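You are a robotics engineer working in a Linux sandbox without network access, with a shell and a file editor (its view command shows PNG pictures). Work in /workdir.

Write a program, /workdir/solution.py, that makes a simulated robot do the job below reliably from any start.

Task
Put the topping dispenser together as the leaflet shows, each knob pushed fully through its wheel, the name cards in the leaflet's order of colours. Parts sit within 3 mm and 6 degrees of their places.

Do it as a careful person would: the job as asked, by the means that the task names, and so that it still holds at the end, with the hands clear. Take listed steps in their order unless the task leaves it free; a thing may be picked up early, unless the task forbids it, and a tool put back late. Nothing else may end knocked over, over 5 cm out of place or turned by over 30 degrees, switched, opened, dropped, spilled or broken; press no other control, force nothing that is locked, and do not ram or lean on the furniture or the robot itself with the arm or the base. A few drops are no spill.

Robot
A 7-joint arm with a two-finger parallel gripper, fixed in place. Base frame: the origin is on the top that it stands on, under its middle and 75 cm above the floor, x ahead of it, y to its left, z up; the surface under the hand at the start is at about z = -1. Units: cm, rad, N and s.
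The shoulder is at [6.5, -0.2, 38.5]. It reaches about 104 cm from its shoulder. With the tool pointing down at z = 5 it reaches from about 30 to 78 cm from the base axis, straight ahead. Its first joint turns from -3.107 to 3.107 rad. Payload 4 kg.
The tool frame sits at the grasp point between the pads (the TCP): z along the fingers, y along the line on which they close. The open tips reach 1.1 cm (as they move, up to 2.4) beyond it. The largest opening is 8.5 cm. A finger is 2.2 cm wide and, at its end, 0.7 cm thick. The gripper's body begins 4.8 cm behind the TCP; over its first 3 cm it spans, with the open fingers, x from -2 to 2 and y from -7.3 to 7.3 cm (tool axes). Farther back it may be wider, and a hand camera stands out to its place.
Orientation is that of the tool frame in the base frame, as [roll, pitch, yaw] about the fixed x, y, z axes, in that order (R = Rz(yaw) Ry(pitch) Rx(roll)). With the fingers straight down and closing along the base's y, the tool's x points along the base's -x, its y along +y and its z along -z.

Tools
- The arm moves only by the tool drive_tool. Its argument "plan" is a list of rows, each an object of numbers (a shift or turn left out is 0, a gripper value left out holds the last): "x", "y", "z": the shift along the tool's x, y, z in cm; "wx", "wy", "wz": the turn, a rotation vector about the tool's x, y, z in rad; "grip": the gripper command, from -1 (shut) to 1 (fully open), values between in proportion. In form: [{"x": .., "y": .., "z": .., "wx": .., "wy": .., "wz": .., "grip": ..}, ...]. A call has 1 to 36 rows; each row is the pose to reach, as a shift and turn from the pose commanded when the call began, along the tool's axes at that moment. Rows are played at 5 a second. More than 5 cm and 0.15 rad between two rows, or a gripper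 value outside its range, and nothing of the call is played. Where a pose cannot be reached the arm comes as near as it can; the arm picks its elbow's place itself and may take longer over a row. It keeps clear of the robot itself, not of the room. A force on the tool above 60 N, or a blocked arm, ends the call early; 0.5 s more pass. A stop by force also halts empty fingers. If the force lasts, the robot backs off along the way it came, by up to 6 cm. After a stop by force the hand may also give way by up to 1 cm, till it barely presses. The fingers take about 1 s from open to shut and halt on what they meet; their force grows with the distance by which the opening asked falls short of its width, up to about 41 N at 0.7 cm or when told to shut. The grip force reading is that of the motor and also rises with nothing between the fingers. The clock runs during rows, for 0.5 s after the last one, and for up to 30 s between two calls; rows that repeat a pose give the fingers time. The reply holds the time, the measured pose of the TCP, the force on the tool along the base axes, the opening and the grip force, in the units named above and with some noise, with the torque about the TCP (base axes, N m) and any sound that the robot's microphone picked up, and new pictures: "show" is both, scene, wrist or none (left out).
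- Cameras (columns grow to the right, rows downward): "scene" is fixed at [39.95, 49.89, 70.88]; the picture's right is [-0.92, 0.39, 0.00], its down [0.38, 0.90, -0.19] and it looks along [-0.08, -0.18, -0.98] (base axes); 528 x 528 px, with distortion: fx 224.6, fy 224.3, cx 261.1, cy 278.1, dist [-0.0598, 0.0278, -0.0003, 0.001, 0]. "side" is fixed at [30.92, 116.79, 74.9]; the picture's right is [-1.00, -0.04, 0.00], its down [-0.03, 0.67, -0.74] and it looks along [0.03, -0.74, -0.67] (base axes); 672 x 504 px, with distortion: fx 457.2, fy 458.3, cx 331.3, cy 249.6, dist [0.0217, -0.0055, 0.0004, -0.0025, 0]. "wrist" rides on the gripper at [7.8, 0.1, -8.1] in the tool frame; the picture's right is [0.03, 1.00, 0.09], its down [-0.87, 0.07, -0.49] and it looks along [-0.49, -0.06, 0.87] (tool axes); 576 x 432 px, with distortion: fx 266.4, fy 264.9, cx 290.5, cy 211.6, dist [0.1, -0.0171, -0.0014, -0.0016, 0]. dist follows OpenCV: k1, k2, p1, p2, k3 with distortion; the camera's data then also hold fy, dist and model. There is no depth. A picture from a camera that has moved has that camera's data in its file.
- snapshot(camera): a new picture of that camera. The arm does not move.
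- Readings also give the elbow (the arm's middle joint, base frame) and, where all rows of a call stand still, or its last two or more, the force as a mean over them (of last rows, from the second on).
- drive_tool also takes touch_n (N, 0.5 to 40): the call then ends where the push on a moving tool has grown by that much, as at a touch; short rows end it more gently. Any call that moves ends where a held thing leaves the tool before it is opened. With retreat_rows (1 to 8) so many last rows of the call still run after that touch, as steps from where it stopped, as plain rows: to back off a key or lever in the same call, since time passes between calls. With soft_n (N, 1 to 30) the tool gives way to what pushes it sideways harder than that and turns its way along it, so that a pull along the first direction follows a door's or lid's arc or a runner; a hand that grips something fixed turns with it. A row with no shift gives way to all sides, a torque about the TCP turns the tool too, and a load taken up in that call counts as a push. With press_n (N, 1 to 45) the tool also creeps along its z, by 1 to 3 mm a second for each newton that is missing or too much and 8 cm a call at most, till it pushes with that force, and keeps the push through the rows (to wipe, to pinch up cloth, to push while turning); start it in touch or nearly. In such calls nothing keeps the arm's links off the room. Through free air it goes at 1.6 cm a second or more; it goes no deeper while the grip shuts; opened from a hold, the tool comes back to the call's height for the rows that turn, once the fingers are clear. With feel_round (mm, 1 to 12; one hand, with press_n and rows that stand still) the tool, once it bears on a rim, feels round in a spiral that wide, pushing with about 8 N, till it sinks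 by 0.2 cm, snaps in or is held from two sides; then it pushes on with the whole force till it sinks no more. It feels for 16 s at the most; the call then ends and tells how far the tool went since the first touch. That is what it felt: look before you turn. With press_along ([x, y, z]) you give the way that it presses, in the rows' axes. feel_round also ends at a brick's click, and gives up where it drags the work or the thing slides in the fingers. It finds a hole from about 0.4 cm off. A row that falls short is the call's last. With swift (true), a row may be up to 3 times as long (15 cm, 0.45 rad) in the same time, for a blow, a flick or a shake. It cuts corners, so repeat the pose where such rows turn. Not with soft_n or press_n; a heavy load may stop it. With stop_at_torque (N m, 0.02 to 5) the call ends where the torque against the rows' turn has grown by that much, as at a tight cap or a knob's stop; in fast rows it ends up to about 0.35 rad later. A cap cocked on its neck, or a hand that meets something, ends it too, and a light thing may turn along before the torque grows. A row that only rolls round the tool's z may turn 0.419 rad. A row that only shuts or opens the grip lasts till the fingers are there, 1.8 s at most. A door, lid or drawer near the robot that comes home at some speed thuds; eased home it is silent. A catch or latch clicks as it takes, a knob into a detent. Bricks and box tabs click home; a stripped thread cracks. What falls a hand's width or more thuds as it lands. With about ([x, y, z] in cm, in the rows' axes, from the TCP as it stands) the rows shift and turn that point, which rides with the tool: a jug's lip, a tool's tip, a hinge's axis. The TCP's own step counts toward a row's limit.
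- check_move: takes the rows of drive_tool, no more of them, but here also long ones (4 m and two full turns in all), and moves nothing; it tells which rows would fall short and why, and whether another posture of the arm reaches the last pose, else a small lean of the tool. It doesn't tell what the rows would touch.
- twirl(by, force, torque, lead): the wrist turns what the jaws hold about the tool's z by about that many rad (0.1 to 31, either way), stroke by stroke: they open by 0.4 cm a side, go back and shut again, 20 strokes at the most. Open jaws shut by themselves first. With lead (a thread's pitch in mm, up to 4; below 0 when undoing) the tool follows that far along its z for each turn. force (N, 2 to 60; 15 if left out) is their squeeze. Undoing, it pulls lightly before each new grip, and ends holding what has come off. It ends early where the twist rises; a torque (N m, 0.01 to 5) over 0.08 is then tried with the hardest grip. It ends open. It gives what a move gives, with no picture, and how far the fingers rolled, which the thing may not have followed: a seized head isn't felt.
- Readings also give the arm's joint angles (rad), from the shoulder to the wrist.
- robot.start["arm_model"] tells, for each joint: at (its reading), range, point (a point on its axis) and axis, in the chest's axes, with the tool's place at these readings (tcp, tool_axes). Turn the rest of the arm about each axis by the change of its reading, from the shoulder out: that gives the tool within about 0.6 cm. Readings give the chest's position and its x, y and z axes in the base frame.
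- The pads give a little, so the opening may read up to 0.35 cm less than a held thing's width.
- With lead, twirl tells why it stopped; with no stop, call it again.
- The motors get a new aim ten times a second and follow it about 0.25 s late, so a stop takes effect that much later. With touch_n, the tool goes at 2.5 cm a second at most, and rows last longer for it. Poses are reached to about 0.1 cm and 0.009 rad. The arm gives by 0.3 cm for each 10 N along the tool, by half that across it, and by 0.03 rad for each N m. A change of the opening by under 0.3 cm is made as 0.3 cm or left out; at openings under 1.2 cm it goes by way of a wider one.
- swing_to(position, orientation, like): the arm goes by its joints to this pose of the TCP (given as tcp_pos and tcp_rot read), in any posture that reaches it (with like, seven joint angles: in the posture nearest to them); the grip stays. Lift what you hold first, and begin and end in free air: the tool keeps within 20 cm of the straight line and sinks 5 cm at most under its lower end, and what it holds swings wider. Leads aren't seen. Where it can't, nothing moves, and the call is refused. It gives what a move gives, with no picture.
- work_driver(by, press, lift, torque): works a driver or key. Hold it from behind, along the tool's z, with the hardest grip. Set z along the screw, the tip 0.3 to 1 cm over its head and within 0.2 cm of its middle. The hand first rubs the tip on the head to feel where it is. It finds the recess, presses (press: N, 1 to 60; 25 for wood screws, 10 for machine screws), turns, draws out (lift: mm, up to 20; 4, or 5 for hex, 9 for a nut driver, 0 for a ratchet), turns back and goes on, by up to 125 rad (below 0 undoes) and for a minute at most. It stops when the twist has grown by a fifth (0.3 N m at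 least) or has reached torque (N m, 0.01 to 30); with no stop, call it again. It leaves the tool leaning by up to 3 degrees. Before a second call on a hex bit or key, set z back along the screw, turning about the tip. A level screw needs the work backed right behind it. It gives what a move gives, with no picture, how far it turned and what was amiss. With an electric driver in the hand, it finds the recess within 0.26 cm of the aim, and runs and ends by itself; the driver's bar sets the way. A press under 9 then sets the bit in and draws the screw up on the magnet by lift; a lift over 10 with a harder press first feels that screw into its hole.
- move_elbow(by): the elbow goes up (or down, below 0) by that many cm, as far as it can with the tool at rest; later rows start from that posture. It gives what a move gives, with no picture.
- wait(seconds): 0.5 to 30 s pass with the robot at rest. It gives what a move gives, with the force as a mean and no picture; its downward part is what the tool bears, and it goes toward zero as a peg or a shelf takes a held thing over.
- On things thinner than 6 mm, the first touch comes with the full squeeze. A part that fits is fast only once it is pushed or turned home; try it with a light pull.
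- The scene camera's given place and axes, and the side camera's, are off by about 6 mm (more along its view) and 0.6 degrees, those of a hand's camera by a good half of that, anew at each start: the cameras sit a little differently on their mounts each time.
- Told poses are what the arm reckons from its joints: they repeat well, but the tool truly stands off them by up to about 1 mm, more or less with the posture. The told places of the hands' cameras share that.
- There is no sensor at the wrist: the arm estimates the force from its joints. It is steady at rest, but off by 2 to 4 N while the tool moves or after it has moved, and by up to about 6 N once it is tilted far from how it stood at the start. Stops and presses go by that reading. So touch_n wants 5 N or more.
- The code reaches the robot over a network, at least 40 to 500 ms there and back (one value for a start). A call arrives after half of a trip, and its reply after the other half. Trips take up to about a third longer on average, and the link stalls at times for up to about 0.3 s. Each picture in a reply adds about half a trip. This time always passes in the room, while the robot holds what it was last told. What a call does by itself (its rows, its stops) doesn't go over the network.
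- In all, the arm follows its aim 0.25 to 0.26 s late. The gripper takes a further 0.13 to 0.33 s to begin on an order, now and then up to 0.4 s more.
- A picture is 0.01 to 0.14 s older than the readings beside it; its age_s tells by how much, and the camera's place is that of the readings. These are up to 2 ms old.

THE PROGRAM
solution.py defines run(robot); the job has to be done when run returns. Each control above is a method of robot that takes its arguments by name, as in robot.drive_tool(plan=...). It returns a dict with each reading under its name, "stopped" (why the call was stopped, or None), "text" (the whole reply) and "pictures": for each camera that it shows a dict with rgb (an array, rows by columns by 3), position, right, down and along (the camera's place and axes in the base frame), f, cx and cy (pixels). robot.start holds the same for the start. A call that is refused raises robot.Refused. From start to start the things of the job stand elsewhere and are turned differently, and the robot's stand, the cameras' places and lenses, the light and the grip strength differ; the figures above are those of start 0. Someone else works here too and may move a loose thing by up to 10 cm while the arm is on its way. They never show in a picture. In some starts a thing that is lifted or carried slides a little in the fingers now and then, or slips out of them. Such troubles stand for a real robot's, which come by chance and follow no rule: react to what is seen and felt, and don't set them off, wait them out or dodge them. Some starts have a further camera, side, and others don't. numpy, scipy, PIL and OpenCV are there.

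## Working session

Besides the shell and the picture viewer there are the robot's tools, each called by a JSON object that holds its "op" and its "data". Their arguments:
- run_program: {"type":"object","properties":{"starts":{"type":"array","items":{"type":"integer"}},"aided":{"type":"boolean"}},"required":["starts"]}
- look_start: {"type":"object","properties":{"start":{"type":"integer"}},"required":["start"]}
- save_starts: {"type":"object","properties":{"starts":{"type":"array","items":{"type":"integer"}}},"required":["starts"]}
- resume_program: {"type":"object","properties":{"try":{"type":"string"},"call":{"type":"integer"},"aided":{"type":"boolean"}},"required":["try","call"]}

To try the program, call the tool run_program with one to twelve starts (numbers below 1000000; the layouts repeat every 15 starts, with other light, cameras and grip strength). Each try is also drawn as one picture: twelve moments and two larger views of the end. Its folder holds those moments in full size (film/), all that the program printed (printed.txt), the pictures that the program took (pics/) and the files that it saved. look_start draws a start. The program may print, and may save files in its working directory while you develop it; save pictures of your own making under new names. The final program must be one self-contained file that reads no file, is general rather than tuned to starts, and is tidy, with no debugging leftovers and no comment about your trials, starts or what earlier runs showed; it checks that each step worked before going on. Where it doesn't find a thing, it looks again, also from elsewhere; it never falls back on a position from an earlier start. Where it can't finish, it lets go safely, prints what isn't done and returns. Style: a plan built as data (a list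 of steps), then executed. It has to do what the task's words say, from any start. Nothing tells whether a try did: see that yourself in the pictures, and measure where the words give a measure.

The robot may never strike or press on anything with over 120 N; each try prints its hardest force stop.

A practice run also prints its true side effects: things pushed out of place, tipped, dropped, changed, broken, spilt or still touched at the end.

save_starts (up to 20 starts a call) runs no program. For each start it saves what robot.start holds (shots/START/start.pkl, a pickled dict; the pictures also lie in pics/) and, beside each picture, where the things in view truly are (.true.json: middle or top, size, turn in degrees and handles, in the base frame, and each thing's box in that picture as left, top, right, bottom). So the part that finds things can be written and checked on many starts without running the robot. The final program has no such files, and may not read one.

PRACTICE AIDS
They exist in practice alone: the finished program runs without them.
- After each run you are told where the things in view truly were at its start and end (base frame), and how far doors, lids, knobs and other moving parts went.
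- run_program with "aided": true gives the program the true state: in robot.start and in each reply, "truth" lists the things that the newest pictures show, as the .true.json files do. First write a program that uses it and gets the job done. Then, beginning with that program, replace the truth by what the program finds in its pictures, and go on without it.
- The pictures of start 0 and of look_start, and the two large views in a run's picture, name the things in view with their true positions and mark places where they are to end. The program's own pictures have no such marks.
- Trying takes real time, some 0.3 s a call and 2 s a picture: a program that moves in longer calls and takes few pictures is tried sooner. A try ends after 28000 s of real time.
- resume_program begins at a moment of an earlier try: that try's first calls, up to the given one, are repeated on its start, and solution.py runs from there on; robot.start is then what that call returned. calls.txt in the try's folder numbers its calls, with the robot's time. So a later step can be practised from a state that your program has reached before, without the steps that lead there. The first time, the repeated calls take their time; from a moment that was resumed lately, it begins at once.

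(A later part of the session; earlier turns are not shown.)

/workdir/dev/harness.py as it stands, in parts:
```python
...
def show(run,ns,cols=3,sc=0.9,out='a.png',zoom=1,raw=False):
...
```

```bash
cd /workdir && cat src/k_job.py; cat dev/harness.py dev/mk.py dev/res.py dev/lg.sh
```

```text
# ----------------------------------------------------------------------------------------------
# Fitting one part
# ----------------------------------------------------------------------------------------------

@dataclass(frozen=True)
class Step:
    kind: Kind
    bay: int
    needs: tuple = ()  # the kinds that have to be in its bay before it

    def __str__(self):
        return f"{self.kind.name} ({('middle', 'right', 'left')[self.bay]})"


PROBES = sorted(itertools.product((0, 1, -1, 2, -2), (0, 1, -1)), key=lambda probe: probe[0] ** 2 + 2 * probe[1] ** 2)
STROKES = np.tile([1, 2, 3, 2, 1, 0, -1, -2, -3, -2, -1, 0], 2) / 3


class Fitter:
    def __init__(self, hand):
        self.hand, self.arm, self.bench = hand, hand.arm, hand.bench

    def advance(self, step):
        """Does the next thing that a step needs. True once its part is seen in its place."""
        kind, part = step.kind, self.bench.fitted(step.kind, step.bay)
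        if part is None:
            if not self.bench.loose(kind):
                raise Trouble("it wasn't found")
            chooser = Chooser(self.bench, self.bench.loose(kind))
            transfer = chooser.transfer(self.target(step)) or chooser.detour(self.target(step))
            part = transfer.part
            self.grip(part, transfer.grasp)
            self.lift()
            if not transfer.target.final:
                self.lay_down(transfer.target.pose @ transfer.twin)
                return False
            self.bring(step, transfer.twin)
            (self.work_in if kind.twist else self.insert)(step, transfer.twin)
            self.let_go(step)
        elif kind.twist:
            self.push_on(step, part)
        if kind.pushes:
            self.push_home(step, part)
        if self.sits(step, part):
            return True
        if not (kind.twist or kind.pushes):
            self.release(part)
        raise Trouble("it doesn't sit in its place")

    def target(self, step):
        seat = self.bench.seat(step.kind, step.bay)
        return Target(seat @ frame(step.kind.short), seat[:3, :3] @ step.kind.way_in)

    def tool_for(self, step, twin, standoff=None):
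        """The tool pose that has the held part at its target, or free of its host by a standoff."""
        target = self.target(step)
        offset = 0 if standoff is None else target.offset(standoff)
        return moved(target.pose @ twin @ inverse(self.hand.held.pose), offset)

    @staticmethod
    def release(part):
        part.ride(None)
        part.bay = None

    # Seeing

    def see_held(self, view):
        """Finds how the held part sits between the fingers: much as before, or slid."""
        part, before, outcomes = self.hand.held, self.hand.held.pose, []
        sinking = unit(-view.riders[0].pose[2, :3] * (1, 0, 1))
        for slide, cm, degrees in ((0, 0.015, 2), (0.2, 0.3, 4), (0.7, 0.3, 4), (0.3, 0.3, 14)):
            part.pose = moved(before, slide * sinking)
            belief = Belief(part, (0.12, 0.03, cm), (0.4, degrees, 0.4), shift(z=1))
            seek([view], belief, self.bench.parts, 24 if slide else 10)
            outcomes.append((fit([(view, part)], [belief], self.bench.parts) - 0.06 * bool(slide), part.pose))
            if outcomes[0][0] > 0.55 and apart(inverse(before), inverse(outcomes[0][1]))[0] < 0.1:
                break
        agreement, part.pose = max(outcomes, key=lambda outcome: outcome[0])
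        if agreement < 0.3:
            part.pose = before
            raise Trouble("it can't be made out between the fingers")
        return agreement

    def see_stand(self, views):
        bench, stand, before = self.bench, self.bench.stand, self.bench.stand.pose
        stand.pose = frame((*before[:2, 3], bench.table)) @ turn(Z, heading(before))
        belief = Belief(stand, (0.2, 0.2, 0.01), (0.05, 0.05, 0.7))
        seek(views, belief, bench.parts)
        agreement = fit([(view, stand) for view in views], [belief], bench.parts)
        if agreement < 0.35:
            stand.pose = before
            if sum(len(Outline(view, stand, bench.parts).points) for view in views) > 100:
                raise Trouble("the stand isn't where it was")
        return agreement

    def see_host(self, views, step):
        """Finds the stand, and the part on it that takes the step's."""
        agreement, host = self.see_stand(views), self.bench.host(step.kind, step.bay)
        if host is not self.bench.stand:
            belief = Belief(host, (0.1, 0.1, 0.01), (0.15, 0.15, 1.5))
            seek(views, belief, self.bench.parts, 8)
            agreement = fit([(view, host) for view in views], [belief], self.bench.parts)
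            if agreement < self.bench.SURE:
                host.pose = belief.pose
        return agreement

    def see_both(self, step):
        view = self.hand.look()
        self.see_held(view)
        return self.see_host([view], step)

    def measure(self, step, part, views):
        """How well a part that was put in shows, and its shift and turn off its seat."""
        self.see_host(views, step)
        kind, seat, start, outcomes = step.kind, self.bench.seat(step.kind, step.bay), part.pose, []
        way_out = self.bench.stand.pose[:3, :3].T @ unit(self.target(step).way_out)
        for short, cm, degrees in ((0, 0.08, 1), (0.4, 0.25, 4), (1.0, 0.3, 5)):
            part.pose = moved(start, short * way_out)
            belief = Belief(part, (cm, cm, cm / 2), degrees, part.pose @ frame(part.shape.middle))
            seek(views, belief, self.bench.parts)
            outcomes.append((fit([(view, part) for view in views], [belief], self.bench.parts) - 0.06 * bool(short), part.pose))
        agreement, part.pose = max(outcomes, key=lambda outcome: outcome[0])
        return agreement, min((difference(seat, part.place @ twin) for twin in kind.twins),
                              key=lambda off: np.linalg.norm(off[3:]))

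    def sits(self, step, part):
        """Whether a part is seen in its place; in doubt it is looked at from more sides."""
        views, poses, start = [self.hand.look()], [self.arm.pose], part.pose
        way_out = unit(np.array(step.kind.way_in, float))
        while True:
            agreement, off = self.measure(step, part, views)
            leaning = np.linalg.norm(off[3:] * (1, step.kind not in (WHEEL, KNOB), 1))
            if agreement > 0.4 and off[:3] @ way_out < 0.22 and np.linalg.norm(off[:3]) < 0.35 and leaning < 4.5 * DEG:
                return True
            if len(views) > 2:
                return False
            part.pose = start
            views.append(self.hand.look_at(part.middle, 22, unlike(poses, self.bench.stand.pose[:3, :3] @ (0, 1, -1))))
            poses.append(self.arm.pose)

    # Taking and letting go

    def grip(self, part, grasp):
        arm, hand, bench = self.arm, self.hand, self.bench
        arm.set_opening(grasp.opening)
        planned = part.place @ grasp.pose
        hand.go(backed(planned))
        agreement = bench.settle(part, [hand.look()], 0.015)
        tool = part.place @ grasp.pose
        cm, rad = apart(planned, tool)
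        bench.parts.remove(part)
        if agreement < bench.SURE or cm > 0.7 or rad > 0.15:
            raise Trouble("it isn't where it was")
        if arm.follow([backed(tool, HOVER - 1.5), tool], touch_n=9):
            arm.close_on(grasp.width, part.kind.squeeze)
        if not arm.holding:
            self.withdraw(grasp.opening)
            raise Trouble("the fingers didn't close on it")
        part.pose, hand.held = inverse(nudged(grasp.pose, difference(tool, arm.pose) * (1, 0, 1, 0, 1, 0))), part

    def lift(self):
        self.arm.follow([moved(self.arm.aim, LIFT * Z)], 0.8, rest=1)
        self.see_held(self.hand.look())

    def withdraw(self, opening):
        self.arm.set_opening(opening)
        self.arm.follow([backed(self.arm.aim, cm) for cm in (1, 2.5, HOVER)], 2.5, rest=1)

    def let_go(self, step=None):
        """Leaves the held part where it is: on the table, or as the part of a step."""
        part, self.hand.held = self.hand.held, None
        part.pose, part.on = self.arm.pose @ part.pose, None
        self.bench.parts.append(part)
        if step:
            part.ride(self.bench.stand)
            part.bay = step.bay
        self.withdraw(self.arm.opening + 0.35 if step and step.kind.twist else release_opening(self.arm.opening))

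    def lay_down(self, pose):
        tool = pose @ inverse(self.hand.held.pose)
        self.hand.go(moved(tool, STANDOFF * Z))
        with contextlib.suppress(Trouble):
            self.see_held(self.hand.look())
        tool = pose @ inverse(self.hand.held.pose)
        self.arm.follow([moved(tool, Z), tool], 0.4, touch_n=8)
        self.let_go()

    def put_aside(self):
        """Lays the held part on a free place of the table, the usual way up if that can be done."""
        part, room = self.hand.held, self.bench.room()
        for rest in part.kind.rests:
            for target in table_places(self.bench, part.kind, rest):
                for twin in sorted(part.kind.twins, key=lambda twin: tilt(rest @ twin @ inverse(part.pose))):
                    tool, offset = target.pose @ twin @ inverse(part.pose), target.offset(STANDOFF)
                    if effort(tool, offset) < math.inf and crowding(tool, offset, self.arm.opening + 1, room) < math.inf:
                        return self.lay_down(target.pose @ twin)
        raise Trouble("there is no place to lay it down")

    # Putting in

    def bring(self, step, twin):
        """Carries the held part to just before its place, and lines it up there by sight."""
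        hand, arm = self.hand, self.arm
        hand.go(self.tool_for(step, twin, STANDOFF), lambda: self.see_stand([hand.look()]))
        for _ in range(3):
            self.see_both(step)
            tool = self.tool_for(step, twin, step.kind.standoff)
            cm, rad = apart(arm.pose, tool)
            if cm < 0.15 and rad < 0.02:
                break
            if effort(tool, 0) == math.inf or self.bench.room().hand_gap(tool, arm.opening) < -0.1:
                raise Trouble("it has slid too far in the fingers")
            arm.follow([self.tool_for(step, twin, STANDOFF), tool], rest=1, touch_n=9)

    def insert(self, step, twin):
        """Leads the part in; where it meets a rim, it looks again and tries a little to one side."""
        arm, inward = self.arm, -unit(self.target(step).way_out)
        aside = unit(np.cross(inward, arm.pose[:3, 0]))
        for probe in 1.3 * step.kind.play * np.array(PROBES) @ (np.cross(inward, aside), aside):
            entry, end = (moved(self.tool_for(step, twin, standoff), probe) for standoff in (0.4, None))
            arm.follow([entry], 1, rest=1)
            arm.follow([end], 0.2, touch_n=8)
            if apart(arm.pose, end)[0] < 0.3:
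                return
            arm.follow([entry, self.tool_for(step, twin, step.kind.standoff)], 0.5, rest=1)
            self.see_both(step)
        raise Trouble("it didn't go in")

    def work_in(self, step, twin):
        """Sets a knob's tip into the hole, sees that the chute hasn't given way to it, and drives it home."""
        for _ in range(3):
            before = self.target(step).pose
            self.arm.follow([self.tool_for(step, twin, -0.45)], 0.15, rest=1)
            if self.see_both(step) > self.bench.SURE and apart(before, self.target(step).pose)[0] < 0.2:
                return self.drive_home(step, twin)
            self.arm.follow([self.tool_for(step, twin, 0.8)], 0.15, rest=1)
            self.see_both(step)
            self.arm.follow([self.tool_for(step, twin, 0.5)], rest=1)
        raise Trouble("its tip didn't find the hole")

    def drive_home(self, step, twin):
        """Pushes a knob through its tight holes, turning it to and fro so that a light push is enough.

        The arm's give tells the push. The knob bears down in proportion, or the push would tip the chute.
        """
        def tool(depth, angle, down=0.0):
            return seat @ shift(0, depth, -down) @ turn(Y, angle) @ grasp

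        def reached():
            return difference(seat, self.arm.pose @ inverse(grasp))[1]

        seat, grasp = self.bench.seat(KNOB, step.bay), twin @ inverse(self.hand.held.pose)
        depth, give, stalls = reached(), 0.0, 0
        while stalls < 6:
            most = 0.6 + 0.06 * stalls + clamp(-depth, 0, 0.25)
            aims = depth + np.linspace(give, min(give + 0.5, most), len(STROKES))
            self.arm.follow([tool(aim, stroke * KNOB.twist, 0.05 + 0.45 * give) for aim, stroke in zip(aims, STROKES)])
            gain, depth = reached() - depth, reached()
            give = aims[-1] - depth
            self.note_push(depth, give)
            stalls += gain < 0.06
            if depth > 0.6 or gain < 0.06 and give > 0.45 and depth > -0.05:
                break
        self.line_up_wheel(step, lambda angle: tool(depth + 0.05, angle))

    def note_push(self, depth, give):
        pass

    def line_up_wheel(self, step, tool):
        """Turns the held knob till two vanes of its wheel stand equally high again."""
        wheel, angle = self.bench.fitted(WHEEL, step.bay), 0.0
        for _ in range(4):
            self.arm.follow([tool(angle)], 0.2, rest=1)
            view = self.hand.look()
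            with contextlib.suppress(Trouble):
                self.see_host([view], step)
            seat = self.bench.seat(WHEEL, step.bay)
            wheel.pose = inverse(self.bench.stand.pose) @ seat
            belief = Belief(wheel, (0.02, 0.1, 0.02), (0.5, 10, 0.5))
            seek([view], belief, self.bench.parts, 20)
            agreement = fit([(view, wheel)], [belief], self.bench.parts)
            off = difference(seat, wheel.place)[4]
            self.note_push(agreement, off / DEG)
            if agreement < self.bench.SURE or abs(off) < 2.5 * DEG:
                break
            angle = clamp(angle - off, -KNOB.twist, KNOB.twist)
        self.arm.follow([tool(angle - clamp(angle, -4 * DEG, 4 * DEG))])

    def push_on(self, step, knob):
        """Takes hold of a knob that is part way in, and drives it further."""
        self.release(knob)
        target = Target(knob.place, self.target(step).way_out)
        transfer = Chooser(self.bench, [knob]).transfer(target)
        if transfer is None:
            raise Trouble("it can't be taken hold of again")
        twin = min(KNOB.twins, key=lambda twin: apart(self.target(step).pose @ twin, knob.place)[1])
        self.grip(knob, transfer.grasp)
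        self.drive_home(step, twin)
        self.let_go(step)

    def push_home(self, step, part):
        """Pushes a part the rest of the way with the shut fingers."""
        arm, room, seat = self.arm, self.bench.room(part), self.bench.seat(step.kind, step.bay)
        arm.set_opening(0)
        back = seat[:3, 1] * (step.kind.short[1] - 1.0)
        poke = min(step.kind.pushes, key=lambda poke: effort(seat @ poke, back) + crowding(seat @ poke, back, 0, room)
                   + 0.05 * np.abs(joints_for(seat @ poke) - arm.joints).max())
        self.hand.go(backed(moved(seat @ poke, back), 3))
        self.see_stand([self.hand.look()])
        seat = self.bench.seat(step.kind, step.bay)
        arm.follow([moved(seat @ poke, back)], touch_n=9)
        arm.follow([seat @ shift(y=0.08) @ poke], 0.25, touch_n=9)
        part.pose = inverse(self.bench.stand.pose) @ seat @ shift(y=difference(seat, arm.pose @ inverse(poke))[1])
        clear = moved(arm.pose, -seat[:3, 1])
        arm.follow([clear, backed(clear, 5)], 2.5, rest=1)
from lib import *
import lib,traceback,time
R=None
def fmt(d): return ' '.join(f'{x:.2f}' for x in d[:3])+' / '+' '.join(f'{x/DEG:.1f}' for x in d[3:])
def name(t): return getattr(getattr(t,'kind',None),'name',type(t).__name__)
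def save_state(h,tag,**extra):
    B=h.bench
    pickle.dump(dict(parts=[(p.kind.name,p.pose,p.bay,p.on is not None) for p in B.parts],table=B.table,spots=B.spots,cam=h.camera.pose,mount=h.mount,grip=h.arm.grip,
        reply={k:v for k,v in h.arm.reply.items() if k!='pictures'},held=h.held and (h.held.kind.name,h.held.pose),**extra),open(f'mine/{tag}.pkl','wb'))
def load_state(f,robot=None):
    S=pickle.load(open(f,'rb')); B=Bench(); B.parts=[Part(KINDS[n],p) for n,p,_,_ in S['parts']]; B.table=S['table']; B.spots=S.get('spots',[])
    B.stand=(B.of(STAND)+[None])[0]
    for p,(_,_,bay,on) in zip(B.parts,S['parts']): p.bay=bay; p.on=B.stand if on else None
    h=Hand.__new__(Hand); h.bench=B; h.camera=Camera(); h.camera.pose=S['cam']; h.mount=S['mount']; h.held=S['held'] and Part(KINDS[S['held'][0]],S['held'][1])
    h.arm=Arm.__new__(Arm); h.arm.robot=robot; h.arm.grip=S['grip']; h.arm.holding=False; h.arm.note(dict(S['reply'],stopped=None))
    h.arm.holding=bool(h.held)
    return h,S
def instrument(r):
    def wrap(cls,m,after):
        f=getattr(cls,m)
        def g(self,*a,**k):
            post=after(self,*a)
            try: out=f(self,*a,**k)
            except Trouble as t:
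                if not getattr(t,'said',0):
                    r.say('TROUBLE in',m,str(t)); t.said=1
                if m=='advance': print(f'[{r.n}] {a[0]}: {t}')
                raise
            if callable(post): post(out)
            return out
        setattr(cls,m,g)
    def keep():
        if os.path.exists(f'mine/{r.n:03d}.png'): save_state(r.hand,f'{r.n:03d}')
    def held(s,v,*a):
        p=s.hand.held.pose
        return lambda o:(r.say('  held',o and round(o,2),fmt(difference(inverse(s.hand.held.pose),inverse(p)))),keep())
    def stand(s,v):
        a=s.bench.stand.pose
        return lambda o:(r.say('  stand',round(o,2),fmt(difference(a,s.bench.stand.pose))),keep())
    def host(s,v,step):
        h=s.bench.host(step.kind,step.bay); b=h.pose
        if h is not s.bench.stand: return lambda o:(r.say('  host',round(o,2),fmt(difference(b,h.pose))),keep())
    def settle(s,part,views,*a):
        p=part.pose
        if part in s.parts: return lambda o:(r.say('  settle',part.kind.name,round(o,2),fmt(difference(p,part.pose))),keep())
    wrap(Fitter,'see_held',held); wrap(Fitter,'see_host',host); wrap(Fitter,'see_stand',stand); wrap(Bench,'settle',settle)
    wrap(Fitter,'measure',lambda s,step,*a:lambda o:(r.say('  measure',step,round(o[0],2),fmt(o[1])),keep()))
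    wrap(Fitter,'grip',lambda s,p,g:r.say(' take',p.kind.name,p.place[:3,3].round(1),'tilt',round(tilt(p.place@g.pose)/DEG),'w',g.width))
    def ins(s,step,twin,*a):
        tool=s.tool_for(step,twin); r.say(' insert tilt',round(tilt(tool)/DEG),tool[:3,3].round(2)); seat=s.bench.seat(step.kind,step.bay); n=r.n
        return lambda o:r.say(' inserted',step,'probes',(r.n-n+2)//4,((s.arm.pose[:3,3]-tool[:3,3])@seat[:3,:3]).round(2))
    wrap(Fitter,'insert',ins); wrap(Fitter,'lay_down',lambda s,p:r.say(' lay_down',p[:3,3].round(1)))
    wrap(Fitter,'note_push',lambda s,a,b:r.say(f'  push {a:.2f} {b:.2f}',np.round(np.array(s.arm.reply['force'])@s.bench.stand.pose[:3,:3],0)))
    wrap(Bench,'search',lambda s,k,*a:lambda o:r.say(' search',k.name,[(p.middle.round(0).tolist(),np.round(getattr(p,'merit',0),2).tolist()) for p in o],f'cpu {time.process_time():.0f}'))
    for c,m in ((Hand,'go'),(Hand,'look_at'),(Fitter,'advance'),(Fitter,'put_aside')): wrap(c,m,lambda *a:None)
    wrap(Survey,'look_again',lambda s,p:(r.say(' look_again',p.round(1)),save_state(s.hand,f'again{r.n}',n=r.n,colours=r.colours)))
    wrap(Survey,'read_colours',lambda s:lambda o:(setattr(r,'colours',o),r.say(o)))
    def step(s,st):
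        k=make_plan(r.colours).index(st); r.say('STEP',k,st,time.strftime('%H:%M:%S')); save_state(s.hand,f'step{k}',colours=r.colours,n=r.n)
    wrap(Job,'carry_out',step); wrap(Job,'finish',lambda s:(r.say('FINISH'),save_state(s.hand,'step19',colours=r.colours,n=r.n)))
    wrap(Hand,'look',lambda s:lambda o:(setattr(r,'hand',s),keep()))
def job_from(h):
    j=Job.__new__(Job); j.bench,j.hand,j.survey,j.fitter=h.bench,h,Survey(h),Fitter(h); return j
def scene_at(run,n):
    """the view of call n, with the state after its fits"""
    d,R=records(run); h,S=load_state(f'{d}/mine/{n:03d}.pkl'); p=picture(d,R,n)
    v=View(p,h.camera,[Body(finger_shape(round(h.arm.opening,1)),told_pose(p)@inverse(h.mount))]); v.n=n
    if h.held: h.held.on=v.riders[0]
    return h,v
def show(run,ns,cols=3,sc=0.9,out='a.png',zoom=1,raw=False):
    ims=[]
    for n in ns:
        r=run
        if isinstance(n,tuple): r,n=n
        h,v=scene_at(r,n); P=h.bench.parts+[h.held]*bool(h.held)
        im=overlay(v,[] if raw else [p for p in P if p.kind not in (ROBOT,LEAFLET)],P,sc=zoom,crop=False)
        if zoom>1:
            c=np.int32(v.project(apply(v.riders[0].pose,(0,0,4)))*zoom); x,y=np.clip(c-(288,216),0,np.array(im.shape[1::-1])-(576,432)); im=np.ascontiguousarray(im[y:y+432,x:x+576])
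        cv2.putText(im,f'{r} {n}',(5,20),0,0.6,(255,0,255),2); ims.append(im)
    mont(ims,cols,sc,out)
def crops(run,ns,box,sc=2,cols=3,out='a.png',gamma=0.8):
    d,R=records(run); ims=[]
    for n in ns:
        im=np.ascontiguousarray(picture(d,R,n)['rgb'][box[1]:box[3],box[0]:box[2]]); im=cv2.resize(im,None,fx=sc,fy=sc,interpolation=cv2.INTER_CUBIC); im=(255*(im/255.)**gamma).astype(np.uint8); cv2.putText(im,f'{n}',(5,20),0,0.6,(255,0,255),2); ims.append(im)
    mont(ims,cols,1,out)
"""mk.py [kinds to skip,..|survey] : instrumented full run"""
import sys
skip=sys.argv[1].split(',') if len(sys.argv)>1 else []
open('/workdir/solution.py','w').write(f'''import sys
sys.path.insert(0,'/workdir/dev')
from harness import *
def run(robot):
  r=Proxy(robot); r.colours=None; instrument(r); skip={skip}; f=Job.carry_out
  if skip: Job.carry_out=lambda s,st: None if st.kind.name.split()[-1] in skip else f(s,st)
  if 'knob' in skip:
    mp=lib.make_plan; import harness
    lib.make_plan=harness.make_plan=lambda c:[Step(s.kind,s.bay,s.needs[:2]) for s in mp(c)]
  if 'survey' in skip: lib.make_plan=lambda c:[]
  try: lib.run(r)
  except Exception as e:
    r.say(traceback.format_exc()); print(repr(e))
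''')
import sys,pickle
run,k=sys.argv[1],int(sys.argv[2]); end=int(sys.argv[3]) if len(sys.argv)>3 else 99; tag=sys.argv[4] if len(sys.argv)>4 else f'step{k}'
n=pickle.load(open(f'/workdir/runs/{run}/mine/{tag}.pkl','rb'))['n']; print('call',n)
open('/workdir/solution.py','w').write(f'''import sys
sys.path.insert(0,'/workdir/dev')
from harness import *
def run(robot):
  r=Proxy(robot,{n}); h,S=load_state('/workdir/runs/{run}/mine/{tag}.pkl',r); r.hand=h; instrument(r); j=job_from(h); r.colours=S['colours']
  try:
    if {'again' in tag}: j.recover()
    for step in make_plan(r.colours)[{k}:{end}]:
        why=j.carry_out(step)
        if why: print('NOT DONE',step,why)
    j.finish()
  except Exception as e:
    r.say(traceback.format_exc()); print(repr(e))
''')
#!/bin/bash
# lg.sh run from-pattern to-pattern
awk -v a="$2" -v b="${3:-ZZZZ}" '$0~a{p=1} $0~b{if(p)exit} p' /workdir/runs/$1/log.txt | grep -v "swing_to" | awk '!/drive_tool/ || /touch_n|press_n|soft_n|stopped|left/' | sed "s/the force on the tool changed by as much.*/TOUCH/; s/drive_tool//; s/{'touch_n': \([0-9]*\)}/t\1/; s/-0\.00/0/g; s/0\.00/0/g; s/-0\.0 /0 /g; s/ 0\.0 / 0 /g; s/  */ /g" | cut -c1-${W:-150}
```

```bash
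cd /workdir && cat dev/lib.py; cat solution.py; nproc; free -g
```

```text
import os
for _k in ("OMP_NUM_THREADS","OPENBLAS_NUM_THREADS"): os.environ[_k]="1"
import glob,pickle,json,sys,os
from PIL import Image
_src=''.join(open(f).read() for f in sorted(glob.glob('/workdir/src/*.py')))
import hashlib
_f=f'/tmp/src_{hashlib.md5(_src.encode()).hexdigest()[:4]}.py'; open(_f,'w').write(_src)
exec(compile(_src,_f,'exec'))
np.set_printoptions(precision=3,suppress=True,linewidth=170)
def tool_of(o): return frame(o['tcp_pos'],Rotation.from_euler('xyz',o['tcp_rot']).as_matrix())
def pkv(run,n,cam):
    f=glob.glob(f'/workdir/runs/{run}*/m_{n:02d}_*.pkl')[0]
    o=pickle.load(open(f,'rb'))
    v=View(list(o['pictures'].values())[0],cam,[Body(Shape(fingers(o['gripper_width']),0.25),tool_of(o))]); v.o=o; v.name=f.split('/')[-1]
    return v
def overlay(view,bodies,others=(),sc=2,crop=True,gamma=0.8):
    im=cv2.resize(view.rgb,None,fx=sc,fy=sc,interpolation=cv2.INTER_CUBIC); im=(255*(im/255.)**gamma).astype(np.uint8)
    allp=[]
    for b in bodies:
        o=Outline(view,b,others,most=2000)
        if not len(o.points): continue
        o.search(2.5); r=o.residuals()[0]; px=o.locate()[1]; allp.append(px)
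        for p,s,m in zip(px,o.strength,r):
            col=(255,0,0) if s==0 else (0,255,0) if abs(m)<0.7 else (255,255,0)
            q=(p+0.5)*sc-0.5
            cv2.circle(im,(int(round(q[0])),int(round(q[1]))),1,col,-1)
    if crop and allp:
        a=np.vstack(allp); lo=np.maximum(a.min(0)-25,0)*sc; hi=(a.max(0)+25)*sc
        im=im[int(lo[1]):int(hi[1]),int(lo[0]):int(hi[0])]
    return np.ascontiguousarray(im)
def mont(ims,cols,sc,out):
    ims=[cv2.resize(i,None,fx=sc,fy=sc,interpolation=cv2.INTER_CUBIC if sc>1 else cv2.INTER_AREA) if sc!=1 else i for i in ims]
    rows=[ims[i:i+cols] for i in range(0,len(ims),cols)]
    W=np.zeros((sum(max(i.shape[0] for i in r) for r in rows),max(sum(i.shape[1] for i in r) for r in rows),3),np.uint8); y=0
    for r in rows:
        x=0
        for i in r: W[y:y+i.shape[0],x:x+i.shape[1]]=i; x+=i.shape[1]
        y+=max(i.shape[0] for i in r)
    Image.fromarray(W).save('/workdir/v/'+out)
def plane(v,pose,ax,at,ur,vr,s=40,grid=1.0,gamma=0.7):
    """view rectified on the plane axis ax = at of pose; first other axis to the right, second upward"""
    a=np.arange(ur[0],ur[1],1/s);b=np.arange(vr[1],vr[0],-1/s)
    A,B=np.meshgrid(a,b); P=np.insert(np.stack([A,B],-1),ax,at,axis=-1)
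    uv=v.project(apply(pose,P)).astype(np.float32)
    im=cv2.remap(v.rgb,uv[...,0],uv[...,1],cv2.INTER_CUBIC); im=(255*(im/255.)**gamma).astype(np.uint8)
    xs=np.arange(np.ceil(ur[0]/grid)*grid,ur[1],grid); ys=np.arange(np.ceil(vr[0]/grid)*grid,vr[1],grid)
    for x in xs:
        for y in ys:
            cv2.drawMarker(im,(int(round((x-ur[0])*s)),int(round((vr[1]-y)*s))),(255,0,255) if abs(x)<1e-6 or abs(y)<1e-6 else (255,255,0),cv2.MARKER_CROSS,5,1)
        cv2.putText(im,f'{x:g}',(int((x-ur[0])*s)-4,12),0,0.4,(255,0,0),1)
    for y in ys: cv2.putText(im,f'{y:g}',(1,int((vr[1]-y)*s)+4),0,0.4,(255,0,0),1)
    return im
def edge_report(sight,others=(),reach=4,minn=6):
    """per straight edge: the 2-dof offset that the views ask for"""
    G={}
    for v,b in sight:
        o=Outline(v,b,others,most=5000)
        if not len(o.points): continue
        o.search(reach); r,J,_=o.residuals()
        for p,t,s,m,j in zip(o.points,o.tangents,o.strength,r,J):
            if s<0.3: continue
            t=t*np.sign(t[np.abs(t).argmax()]); base=p-t*(p@t)
            G.setdefault((tuple(t.round(2)+0.),tuple(base.round(2)+0.)),[]).append((m,*j[:3]))
    for k,L in sorted(G.items()):
        if len(L)<minn: continue
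        L=np.array(L); w=np.ones(len(L))
        for _ in range(6):
            N=L[:,1:].T@(L[:,1:]*w[:,None])+np.eye(3)*4; d=np.linalg.solve(N,L[:,1:].T@(L[:,0]*w)); w=1/(1+((L[:,0]-L[:,1:]@d)/0.5)**2)
        print(np.array(k[0]),np.array(k[1]),'n',len(L),'->',(np.array(k[1])+d).round(2),'sd',np.sqrt(np.diag(np.linalg.inv(N))).round(2))
def rest(x,y,z,yaw): return shift(x,y,z)@turn(Z,yaw*DEG)
def truth(s):
    T={}
    for f in glob.glob(f'/workdir/shots/{s%15}/pics/*.true.json'):
        for t in json.load(open(f))['things']: T[(t['name'],tuple(t['centre']))]=t
    return list(T.values())
def true_stand(s):
    t=[t for t in truth(s) if 'stand' in t['name']][0]
    return rest(t['centre'][0],t['centre'][1],t['foot_top_z'][0],t['yaw'])@shift(0,1.3,0)

KINDS={k.name:k for k in [STAND,TRAY,LEAFLET,CATCHER,CHUTE,WHEEL,KNOB,HOPPER,LID,ROBOT,*CARDS.values()]}
class Proxy:
    """records the calls"""
    def __init__(s,robot,n=0): s.r=robot; s.start=robot.start; s.Refused=robot.Refused; s.n=n; s.log=open('log.txt','w',buffering=1); s.rec=open('rec.pkl','wb'); s.dump('start',{},robot.start); s.t=0
    def dump(s,name,kw,o):
        if 'wrist' in o.get('pictures',{}): os.makedirs('mine',exist_ok=True); cv2.imwrite(f'mine/{s.n:03d}.png',np.asarray(o['pictures']['wrist']['rgb'],np.uint8)[...,::-1],[cv2.IMWRITE_PNG_COMPRESSION,1])
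        o=dict(o); o['pictures']={c:{k:v for k,v in p.items() if k!='rgb'} for c,p in o.get('pictures',{}).items()}
        pickle.dump((s.n,name,kw,o),s.rec); s.rec.flush()
    def say(s,*a): print(f'[{s.n} {s.t:.0f}s]',*a,file=s.log)
    def __getattr__(s,name):
        def call(**kw):
            o=getattr(s.r,name)(**kw); s.n+=1; s.dump(name,kw,o); s.t=o.get('time',s.t)
            if name!='snapshot':
                s.say('   ',name,len(kw.get('plan',[])),{k:v for k,v in kw.items() if k!='plan'} or '',np.round(o['tcp_pos'],2),'F',o['force'],'w',o['gripper_width'],o['grip_force'],o['stopped'] or '')
            return o
        return call
def records(run):
    d=glob.glob(f'/workdir/runs/{run}*')[0]; f=open(d+'/rec.pkl','rb'); R={}
    while True:
        try: n,name,kw,o=pickle.load(f)
        except EOFError: return d,R
        R[n]=(name,kw,o)
def picture(d,R,n):
    p=dict(R[n][2]['pictures']['wrist']); p['rgb']=np.array(Image.open(f'{d}/mine/{n:03d}.png').convert('RGB')); return p
def all_views(run,cam,mount=None):
    d,R=records(run); V={}; w=8.5
    if mount is None: mount=inverse(tool_of(R[0][2]))@told_pose(R[0][2]['pictures']['wrist'])
    for n,(name,kw,o) in R.items():
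        w=o.get('gripper_width',w)
        if name=='snapshot':
            p=picture(d,R,n); V[n]=View(p,cam,[Body(finger_shape(round(w,1)),told_pose(p)@inverse(mount))]); V[n].n=n
    return V
def calibrated(run):
    s=int(run.split('start')[1]); cam=Camera(); B=Bench(); V=all_views(run,cam); vs=list(V.values())[:22]
    B.stand=Part(STAND,true_stand(s)); B.parts.append(B.stand)
    bel=[Belief(B.stand,1.5,(0.02,0.02,3)),Belief(cam,(0.3,0.3,0.6),0.4)]
    for r in ((16,12,8,5),(8,4,2.5,2)): a=fit([(v,B.stand) for v in vs],bel,B.parts,r)
    B.level(); return s,cam,B,V
def true_parts(s,kind,table):
    z={'wheel':2.05,'knob':2.25,'card':0.4}.get(kind.name.split()[-1],0)
    return [Part(kind,rest(*t['centre'][:2],table+z,t['yaw'])) for t in truth(s) if t['name'].endswith(kind.name.split()[-1])]
import sys
sys.path.insert(0,'/workdir/dev')
from harness import *
def run(robot):
  r=Proxy(robot); r.colours=None; instrument(r); skip=['survey']; f=Job.carry_out
  if skip: Job.carry_out=lambda s,st: None if st.kind.name.split()[-1] in skip else f(s,st)
  if 'knob' in skip:
    mp=lib.make_plan; import harness
    lib.make_plan=harness.make_plan=lambda c:[Step(s.kind,s.bay,s.needs[:2]) for s in mp(c)]
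  if 'survey' in skip: lib.make_plan=lambda c:[]
  try: lib.run(r)
  except Exception as e:
    r.say(traceback.format_exc()); print(repr(e))
2
               total        used        free      shared  buff/cache   available
Mem:               3           0           3           0           0           3
Swap:              0           0           0
```

```bash
cd /workdir && python dev/mk.py knob && cat solution.py | head -20
```

```text
import sys
sys.path.insert(0,'/workdir/dev')
from harness import *
def run(robot):
  r=Proxy(robot); r.colours=None; instrument(r); skip=['knob']; f=Job.carry_out
  if skip: Job.carry_out=lambda s,st: None if st.kind.name.split()[-1] in skip else f(s,st)
  if 'knob' in skip:
    mp=lib.make_plan; import harness
    lib.make_plan=harness.make_plan=lambda c:[Step(s.kind,s.bay,s.needs[:2]) for s in mp(c)]
  if 'survey' in skip: lib.make_plan=lambda c:[]
  try: lib.run(r)
  except Exception as e:
    r.say(traceback.format_exc()); print(repr(e))
```

{"op": "run_program", "data": {"starts": [0,1]}}

```text
start 0: the program ran to its end; ended at 1045 s after 455 calls; force stops 0; side effects: none; picture: runs/030_start0/film.png
truly, at the start (base frame, cm): topping dispenser stand middle [27.9, 28.1, 3.3], turned 101.0 degrees; crumb catcher middle [40.9, 36.1, -0.2], turned 104.0 degrees; granola name card middle [22.5, 56.2, 1.1], turned 107.0 degrees; wheel chute middle [11.3, 48.4, 2.3], turned 77.0 degrees; portion wheel middle [39.1, 63.4, 1.1], turned 90.0 degrees; dispenser knob middle [28.0, 60.0, 1.3], turned 58.0 degrees; topping hopper middle [55.9, -3.0, 4.8], turned 91.0 degrees; hopper lid middle [48.1, 14.1, 0.7], turned 123.0 degrees; raisins name card middle [20.2, 63.5, 1.1], turned -73.0 degrees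; wheel chute middle [8.5, 60.3, 2.3], turned 85.0 degrees; portion wheel middle [37.9, 70.3, 1.1], turned 115.0 degrees; dispenser knob middle [25.8, 66.4, 1.3], turned 98.0 degrees; topping hopper middle [42.0, -8.4, 4.8], turned 98.0 degrees; hopper lid middle [36.8, 2.7, 0.7], turned 76.0 degrees; almonds name card middle [17.9, 70.7, 1.1], turned 107.0 degrees; wheel chute middle [9.6, 72.6, 2.3], turned 130.0 degrees
truly, at the end (base frame, cm): topping dispenser stand middle [27.9, 28.1, 3.3], turned 101.0 degrees; crumb catcher middle [29.1, 28.4, 0.4], turned 101.0 degrees; granola name card middle [35.0, 18.9, 7.3], turned 101.0 degrees; wheel chute middle [26.6, 27.9, 9.3], turned 102.0 degrees; portion wheel middle [28.9, 17.6, 11.1], turned 101.0 degrees; dispenser knob middle [28.0, 60.0, 1.3], turned 58.0 degrees; topping hopper middle [26.6, 27.9, 17.7], turned 102.0 degrees; hopper lid middle [28.8, 17.7, 24.3], turned 102.0 degrees; raisins name card middle [32.9, 29.2, 7.3], turned -79.0 degrees; wheel chute middle [28.8, 17.7, 9.3], turned 101.0 degrees; portion wheel middle [26.6, 28.0, 11.1], turned 102.0 degrees; dispenser knob middle [25.8, 66.4, 1.3], turned 98.0 degrees; topping hopper middle [28.8, 17.7, 17.7], turned 101.0 degrees; hopper lid middle [26.6, 27.9, 24.3], turned 102.0 degrees; almonds name card middle [30.9, 39.4, 7.3], turned -79.0 degrees; wheel chute middle [24.6, 38.2, 9.3], turned 101.0 degrees
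[348] orange card (left): there is no clear way for the hand
[376] orange card (left): there is no clear way for the hand

start 1: the program ran to its end; ended at 674 s after 359 calls; force stops 0; side effects: none; picture: runs/030_start1/film.png
truly, at the start (base frame, cm): topping dispenser stand middle [28.4, 21.9, 4.0], turned 84.0 degrees; crumb catcher middle [50.3, 18.8, 0.5], turned 85.0 degrees; granola name card middle [35.8, 53.5, 1.8], turned 81.0 degrees; wheel chute middle [24.2, 47.5, 3.0], turned 94.0 degrees; portion wheel middle [22.6, 66.7, 1.8], turned 70.0 degrees; dispenser knob middle [39.9, 44.1, 2.0], turned 102.0 degrees; topping hopper middle [52.4, -19.1, 5.5], turned 91.0 degrees; hopper lid middle [51.0, -7.4, 1.4], turned 87.0 degrees; raisins name card middle [34.5, 46.0, 1.8], turned -99.0 degrees; wheel chute middle [29.2, 55.5, 3.0], turned 62.0 degrees; portion wheel middle [53.4, 56.4, 1.8], turned 104.0 degrees; dispenser knob middle [41.3, 50.6, 2.0], turned 98.0 degrees; topping hopper middle [38.7, -15.8, 5.5], turned 95.0 degrees; hopper lid middle [39.9, -2.9, 1.4], turned 78.0 degrees; almonds name card middle [37.0, 61.0, 1.8], turned 81.0 degrees; wheel chute middle [54.7, 44.6, 3.0], turned 73.0 degrees
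truly, at the end (base frame, cm): topping dispenser stand middle [28.4, 21.9, 4.0], turned 84.0 degrees; crumb catcher middle [29.5, 21.7, 1.1], turned 84.0 degrees; granola name card middle [32.3, 10.9, 8.0], turned 84.0 degrees; wheel chute middle [27.1, 22.1, 10.0], turned 84.0 degrees; portion wheel middle [26.0, 11.6, 11.8], turned 83.0 degrees; dispenser knob middle [39.9, 44.1, 2.0], turned 102.0 degrees; topping hopper middle [26.0, 11.7, 18.4], turned 83.0 degrees; hopper lid middle [26.0, 11.3, 25.5], turned 85.0 degrees; raisins name card middle [33.4, 21.4, 8.0], turned -96.0 degrees; wheel chute middle [28.2, 32.5, 10.0], turned 84.0 degrees; portion wheel middle [27.0, 22.2, 11.8], turned 84.0 degrees; dispenser knob middle [41.3, 50.6, 2.0], turned 98.0 degrees; topping hopper middle [27.1, 22.1, 18.4], turned 84.0 degrees; hopper lid middle [27.1, 22.1, 25.0], turned 84.0 degrees; almonds name card middle [34.6, 31.8, 8.0], turned -96.0 degrees; wheel chute middle [25.9, 11.6, 10.0], turned 83.0 degrees
```

```bash
cd /workdir; dev/lg.sh 030_start1 "STEP 10" "STEP 16" | tail -90
```

```text
[199 411s] STEP 11 hopper (middle) 09:51:19
[199 411s] take hopper [ 38.7 -15.8 -0.3] tilt 0 w 0.3
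[202 416s] settle hopper 0.73 0 -0.01 0.01 / -0.1 0 0.2
[203 420s] 3 t9 [ 42.8 -15.46 10.59] F [-0.3, -1.4, 2.3] w 2.6 0.1 
[206 423s] held 0.63 0.01 0.02 -0.02 / -0.2 0.4 0.0
[209 430s] stand 0.87 -0.02 -0.01 0 / 0 0 0.0
[211 432s] held 0.68 -0.02 0.01 -0.01 / -0.1 -0.1 -0.2
[211 432s] stand 0.88 0.02 0.01 0 / 0 0 -0.0
[211 432s] host 0.75 -0.05 0.04 0 / 0 0 -0.0
[211 432s] insert tilt 1 [31.18 21.63 23.49]
[213 435s] 6 t8 [31.2 21.63 23.54] F [0.7, -1.2, 1.6] w 0.28 26.7 
[213 435s] inserted hopper (middle) probes 1 [ 0. -0.02 0.05]
[216 438s] stand 0.85 -0.02 0 0 / 0 0.0 0.0
[216 438s] host 0.66 0 -0.04 0 / 0 0 0.3
[216 438s] measure hopper (middle) 0.78 0.05 -0.01 0.10 / -0.1 0 -0.5
[216 438s] STEP 12 hopper (right) 09:51:44
[216 438s] take hopper [ 23. -16.9 -0.3] tilt 0 w 0.3
[220 454s] settle hopper 0.65 0 -0.05 0 / -0.2 0 0.0
[221 458s] 3 t9 [ 27.06 -17.55 10.54] F [-0.5, -2.5, -1.5] w 2.6 0.1 
[224 461s] held 0.72 -0.02 0.01 0 / -0.2 0.2 0.0
[228 469s] stand 0.77 -0.08 -0.02 0 / 0 0 0.0
[230 471s] held 0.69 0 0 0 / 0 -0.1 0.0
[230 471s] stand 0.74 0.02 -0.02 0 / 0 0 -0.0
[230 471s] host 0.71 0.02 0.02 0 / 0 0 -0.1
[230 471s] insert tilt 0 [32.39 32.01 23.48]
[232 474s] 6 t8 [32.42 32.05 23.49] F [1.5, -1.2, -0.4] w 0.28 27.5 
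[232 474s] inserted hopper (right) probes 1 [ 0.04 -0.03 0.01]
[235 477s] stand 0.85 -0.01 -0.01 0 / 0 0 -0.1
[235 477s] host 0.5 0.01 0 0 / 0 0 -0.2
[235 477s] measure hopper (right) 0.71 -0.04 0.03 0 / -0.2 0.4 0.7
[235 477s] STEP 13 lid (left) 09:52:18
[235 477s] take lid [51. -7.4 -0.3] tilt 0 w 2.4
[238 484s] settle lid 0.74 0.06 -0.01 0 / 0 0 0.1
[239 488s] 3 t9 [51.01 -7.45 3.91] F [0.1, -1.0, -0.2] w 4.4 0.1 
[242 491s] held 0.44 -0.06 0 0 / 0 1.1 0.1
[245 496s] held 0.5 -0.20 0.02 0.36 / -0.1 -4.5 0.1
[245 496s] stand 0.89 0.04 0.03 0 / 0 0.0 0.0
[245 496s] host 0.46 -0.02 -0.13 0 / 0.1 0 -0.4
[246 499s] 3 t9 [26.13 11.24 29.29] F [0.1, 1.3, 0.7] w 2.39 27.9 
[247 499s] held 0.56 -0.17 0.02 0.09 / -0.1 3.0 0.0
[247 499s] stand 0.91 -0.02 -0.01 0 / 0 0 0.0
[247 499s] host 0.21 0 0 0 / 0 0.0 0.0
[248 502s] 3 t9 [26.22 11.09 29.42] F [1.2, -0.7, -0.4] w 2.39 28.4 
[249 502s] held 0.59 -0.02 0.01 0 / 0 0.2 0.0
[249 502s] stand 0.9 0.01 -0.01 0 / 0 0 -0.0
[249 502s] host 0.85 -0.19 0.01 0 / 0 -0.1 -0.1
[250 506s] 3 t9 [26.06 11.09 29.41] F [-1.0, -2.0, -1.1] w 2.39 27.5 
[250 506s] insert tilt 1 [26.06 11.14 28.09]
[252 508s] 7 t8 [26.12 11.13 28.31] F [0.4, -3.2, 4.6] w 2.39 28.5 
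[252 508s] inserted lid (left) probes 1 [ 0.06 -0. 0.22]
[255 512s] stand 0.88 0 0.04 0 / 0 0 0.0
[255 512s] host 0.64 0 -0.06 0 / 0 0 0.9
[255 512s] measure lid (left) 0.65 0.08 0.05 0.21 / -0.2 0.3 -1.3
[255 512s] STEP 14 lid (middle) 09:52:54
[255 512s] take lid [39.9 -2.9 -0.4] tilt 0 w 2.4
[259 518s] settle lid 0.73 0.04 0.01 -0.02 / 0.3 0.6 0.2
[260 521s] 3 t9 [39.93 -2.77 3.78] F [1.1, -2.0, -0.5] w 4.35 0 
[263 524s] held 0.65 -0.03 0.01 0 / 0.1 0.4 0.1
[266 530s] held 0.61 0.03 0.01 0 / 0 -0.2 0.1
[266 530s] stand 0.91 0.06 -0.07 0 / 0 0 -0.1
[266 530s] host 0.75 -0.07 -0.02 0 / 0 0 0.2
[267 532s] 3 t9 [27.12 22.09 28.93] F [0.6, -1.8, 0.5] w 2.37 28.2 
[268 532s] held 0.64 -0.01 0.01 0 / 0.1 0.1 0.0
[268 532s] stand 0.88 0.01 0.01 0 / 0 0 0.1
[268 532s] host 0.64 0.02 0.01 0 / 0 0 -0.3
[268 532s] insert tilt 0 [27.08 22.13 27.62]
[270 535s] 7 t8 [27.11 22.19 27.57] F [1.8, -0.4, 0.0] w 2.37 26.5 
[270 535s] inserted lid (middle) probes 1 [ 0.02 0.06 -0.05]
[273 538s] stand 0.78 0.01 0.02 0 / 0 0.0 -0.0
[273 538s] host 0.59 0.01 0.02 0 / 0 0 0.0
[273 538s] measure lid (middle) 0.73 0.04 0.05 -0.06 / -0.5 -0.5 0.7
[273 538s] STEP 15 lid (right) 09:53:21
[273 538s] take lid [25.7 -2.4 -0.4] tilt 20 w 2.4
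[277 549s] settle lid 0.74 0.04 0.01 0.01 / 0 0 -0.1
[278 553s] 3 t9 [26.26 -2.48 3.72] F [0.4, -1.7, 1.0] w 4.44 0.1 
[281 556s] held 0.47 0.03 0 0 / -0.1 -0.9 0.1
[284 562s] stand 0.89 -0.06 0.03 0 / 0 0 0.2
[286 563s] held 0.46 -0.12 0 0 / -0.1 0 0.0
[286 563s] stand 0.89 0.01 0.01 0 / 0 0 -0.0
[286 563s] host 0.69 0.05 0.03 0 / 0 0.1 -0.2
[287 565s] 3 t9 [28.84 32.38 28.76] F [0.0, -2.0, -1.5] w 2.37 26.5 
[288 565s] held 0.5 -0.02 0 0 / 0 0.4 -0.0
[288 565s] stand 0.94 -0.03 -0.02 0 / 0 0.0 0.0
[288 565s] host 0.63 0 0.01 0 / 0.1 0 0.0
[288 565s] insert tilt 19 [28.84 32.35 27.44]
[290 568s] 6 t8 [28.82 32.38 27.43] F [2.7, -1.4, 2.1] w 2.37 26.0 
[290 568s] inserted lid (right) probes 1 [-0.02 0.03 -0.01]
[293 571s] stand 0.88 0.01 0.03 0 / 0 0 -0.0
[293 571s] host 0.59 0.06 -0.02 0 / 0 0 -0.4
[293 571s] measure lid (right) 0.65 0.05 0 -0.05 / -0.1 -0.6 0.2
```

```bash
cd /workdir && dev/lg.sh 030_start0 "STEP 16" "STEP 17" | tail -90
```

```text
[340 796s] STEP 16 orange card (left) 09:57:40
[340 796s] take orange card [22.5 56.3 -0.7] tilt 25 w 5.6
[344 804s] settle orange card 0.89 0.01 0.15 -0.01 / 0.1 -0.1 -0.2
[345 809s] 3 t9 [22.91 56.5 3.28] F [-0.5, -0.7, 1.3] w 6.5 0 
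[348 812s] held 0.83 0.03 0.02 0 / 0 -1.2 -0.1
[348 812s] TROUBLE in go there is no clear way for the hand
[348 812s] lay_down [48.2 14.2 -1.1]
[352 819s] held 0.82 0 0.01 0 / 0 -0.1 -0.1
[353 822s] 8 t8 [48.75 14.35 2.87] F [-1.8, 0.1, 2.4] w 5.59 18.2 
[355 826s] look_again [22.9 56.4 5.7]
[366 856s] settle tray 0.81 0 -0.16 -0.23 / -0.3 0 0.1
[366 856s] settle purple card 0.78 0 0.03 0.04 / -0.2 0 -0.0
[366 856s] settle teal card 0.84 -0.08 0.02 0.04 / 0 0 -0.8
[366 856s] settle knob 0.81 -0.05 -0.01 -0.07 / 0.3 0.6 0.3
[366 856s] settle knob 0.83 -0.02 -0.07 -0.19 / 0.2 0.5 -0.1
[366 856s] settle knob 0.87 -0.01 -0.08 -0.21 / -0.6 -1.7 -0.2
[366 856s] settle stand 0.61 -0.17 -0.10 0 / -0.1 -0.3 0.3
[366 856s] take orange card [48.2 14.2 -1.1] tilt 25 w 5.6
[372 869s] settle orange card 0.93 0.03 -0.10 0.01 / 0.2 -0.3 -0.6
[373 874s] 3 t9 [48.83 14.34 2.81] F [-1.6, -1.7, 1.6] w 6.31 0 
[376 878s] held 0.82 0.06 0.02 0 / -0.1 -1.7 0.0
[376 878s] TROUBLE in go there is no clear way for the hand
[376 878s] lay_down [48.2 14.2 -1.1]
[378 880s] held 0.82 0.01 0.01 0 / 0 -0.2 -0.0
[379 883s] 8 t8 [48.67 14.35 2.91] F [-0.3, -0.5, 0.6] w 5.59 18.1 
[381 887s] look_again [48.9 14.4 5.4]
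[390 911s] settle orange card 0.83 0.02 -0.29 0.06 / 0 0 -0.3
[390 911s] settle stand 0.76 0.05 0.08 0 / 0.2 0.1 -0.3
[390 911s] take orange card [48.5 14.3 -1. ] tilt 25 w 5.6
[393 921s] settle orange card 0.79 0.05 -0.08 0.02 / -0.2 -0.1 0.2
[394 926s] 3 t9 [49.04 14.45 2.87] F [-1.2, -0.8, 0.9] w 6.31 0.1 
[397 930s] held 0.76 0 0.02 0.14 / -0.1 -4.9 -0.0
[400 935s] stand 0.87 0.10 0.03 0.01 / -0.1 0.1 -0.0
[402 938s] held 0.76 0 0.01 0 / -0.1 -0.2 -0.0
[402 938s] stand 0.86 -0.16 0.04 0 / 0 0.0 0.1
[403 942s] 3 t9 [35.48 19. 11.2 ] F [-0.6, -0.1, -0.4] w 5.59 18.7 
[404 942s] held 0.69 0 0 0 / 0 0.0 -0.0
[404 942s] stand 0.82 -0.02 0.04 0 / 0 0.0 0.1
[404 942s] insert tilt 20 [35.47 18.99 9.47]
[406 946s] 9 t8 [35.52 19. 9.54] F [-0.5, -1.3, 0.9] w 5.59 18.7 
[406 946s] inserted orange card (left) probes 1 [ 0. -0.06 0.07]
[409 950s] stand 0.81 0.07 -0.04 0 / 0 0.0 -0.0
[409 950s] measure orange card (left) 0.84 -0.01 -0.06 0.07 / 0.3 0.1 0.1
```

```bash
cd /workdir/dev && python -c "
from harness import *
show('030_start1',[238,242,245,247,249,255],cols=3,sc=0.9)
"
```

```text
(no output)
```

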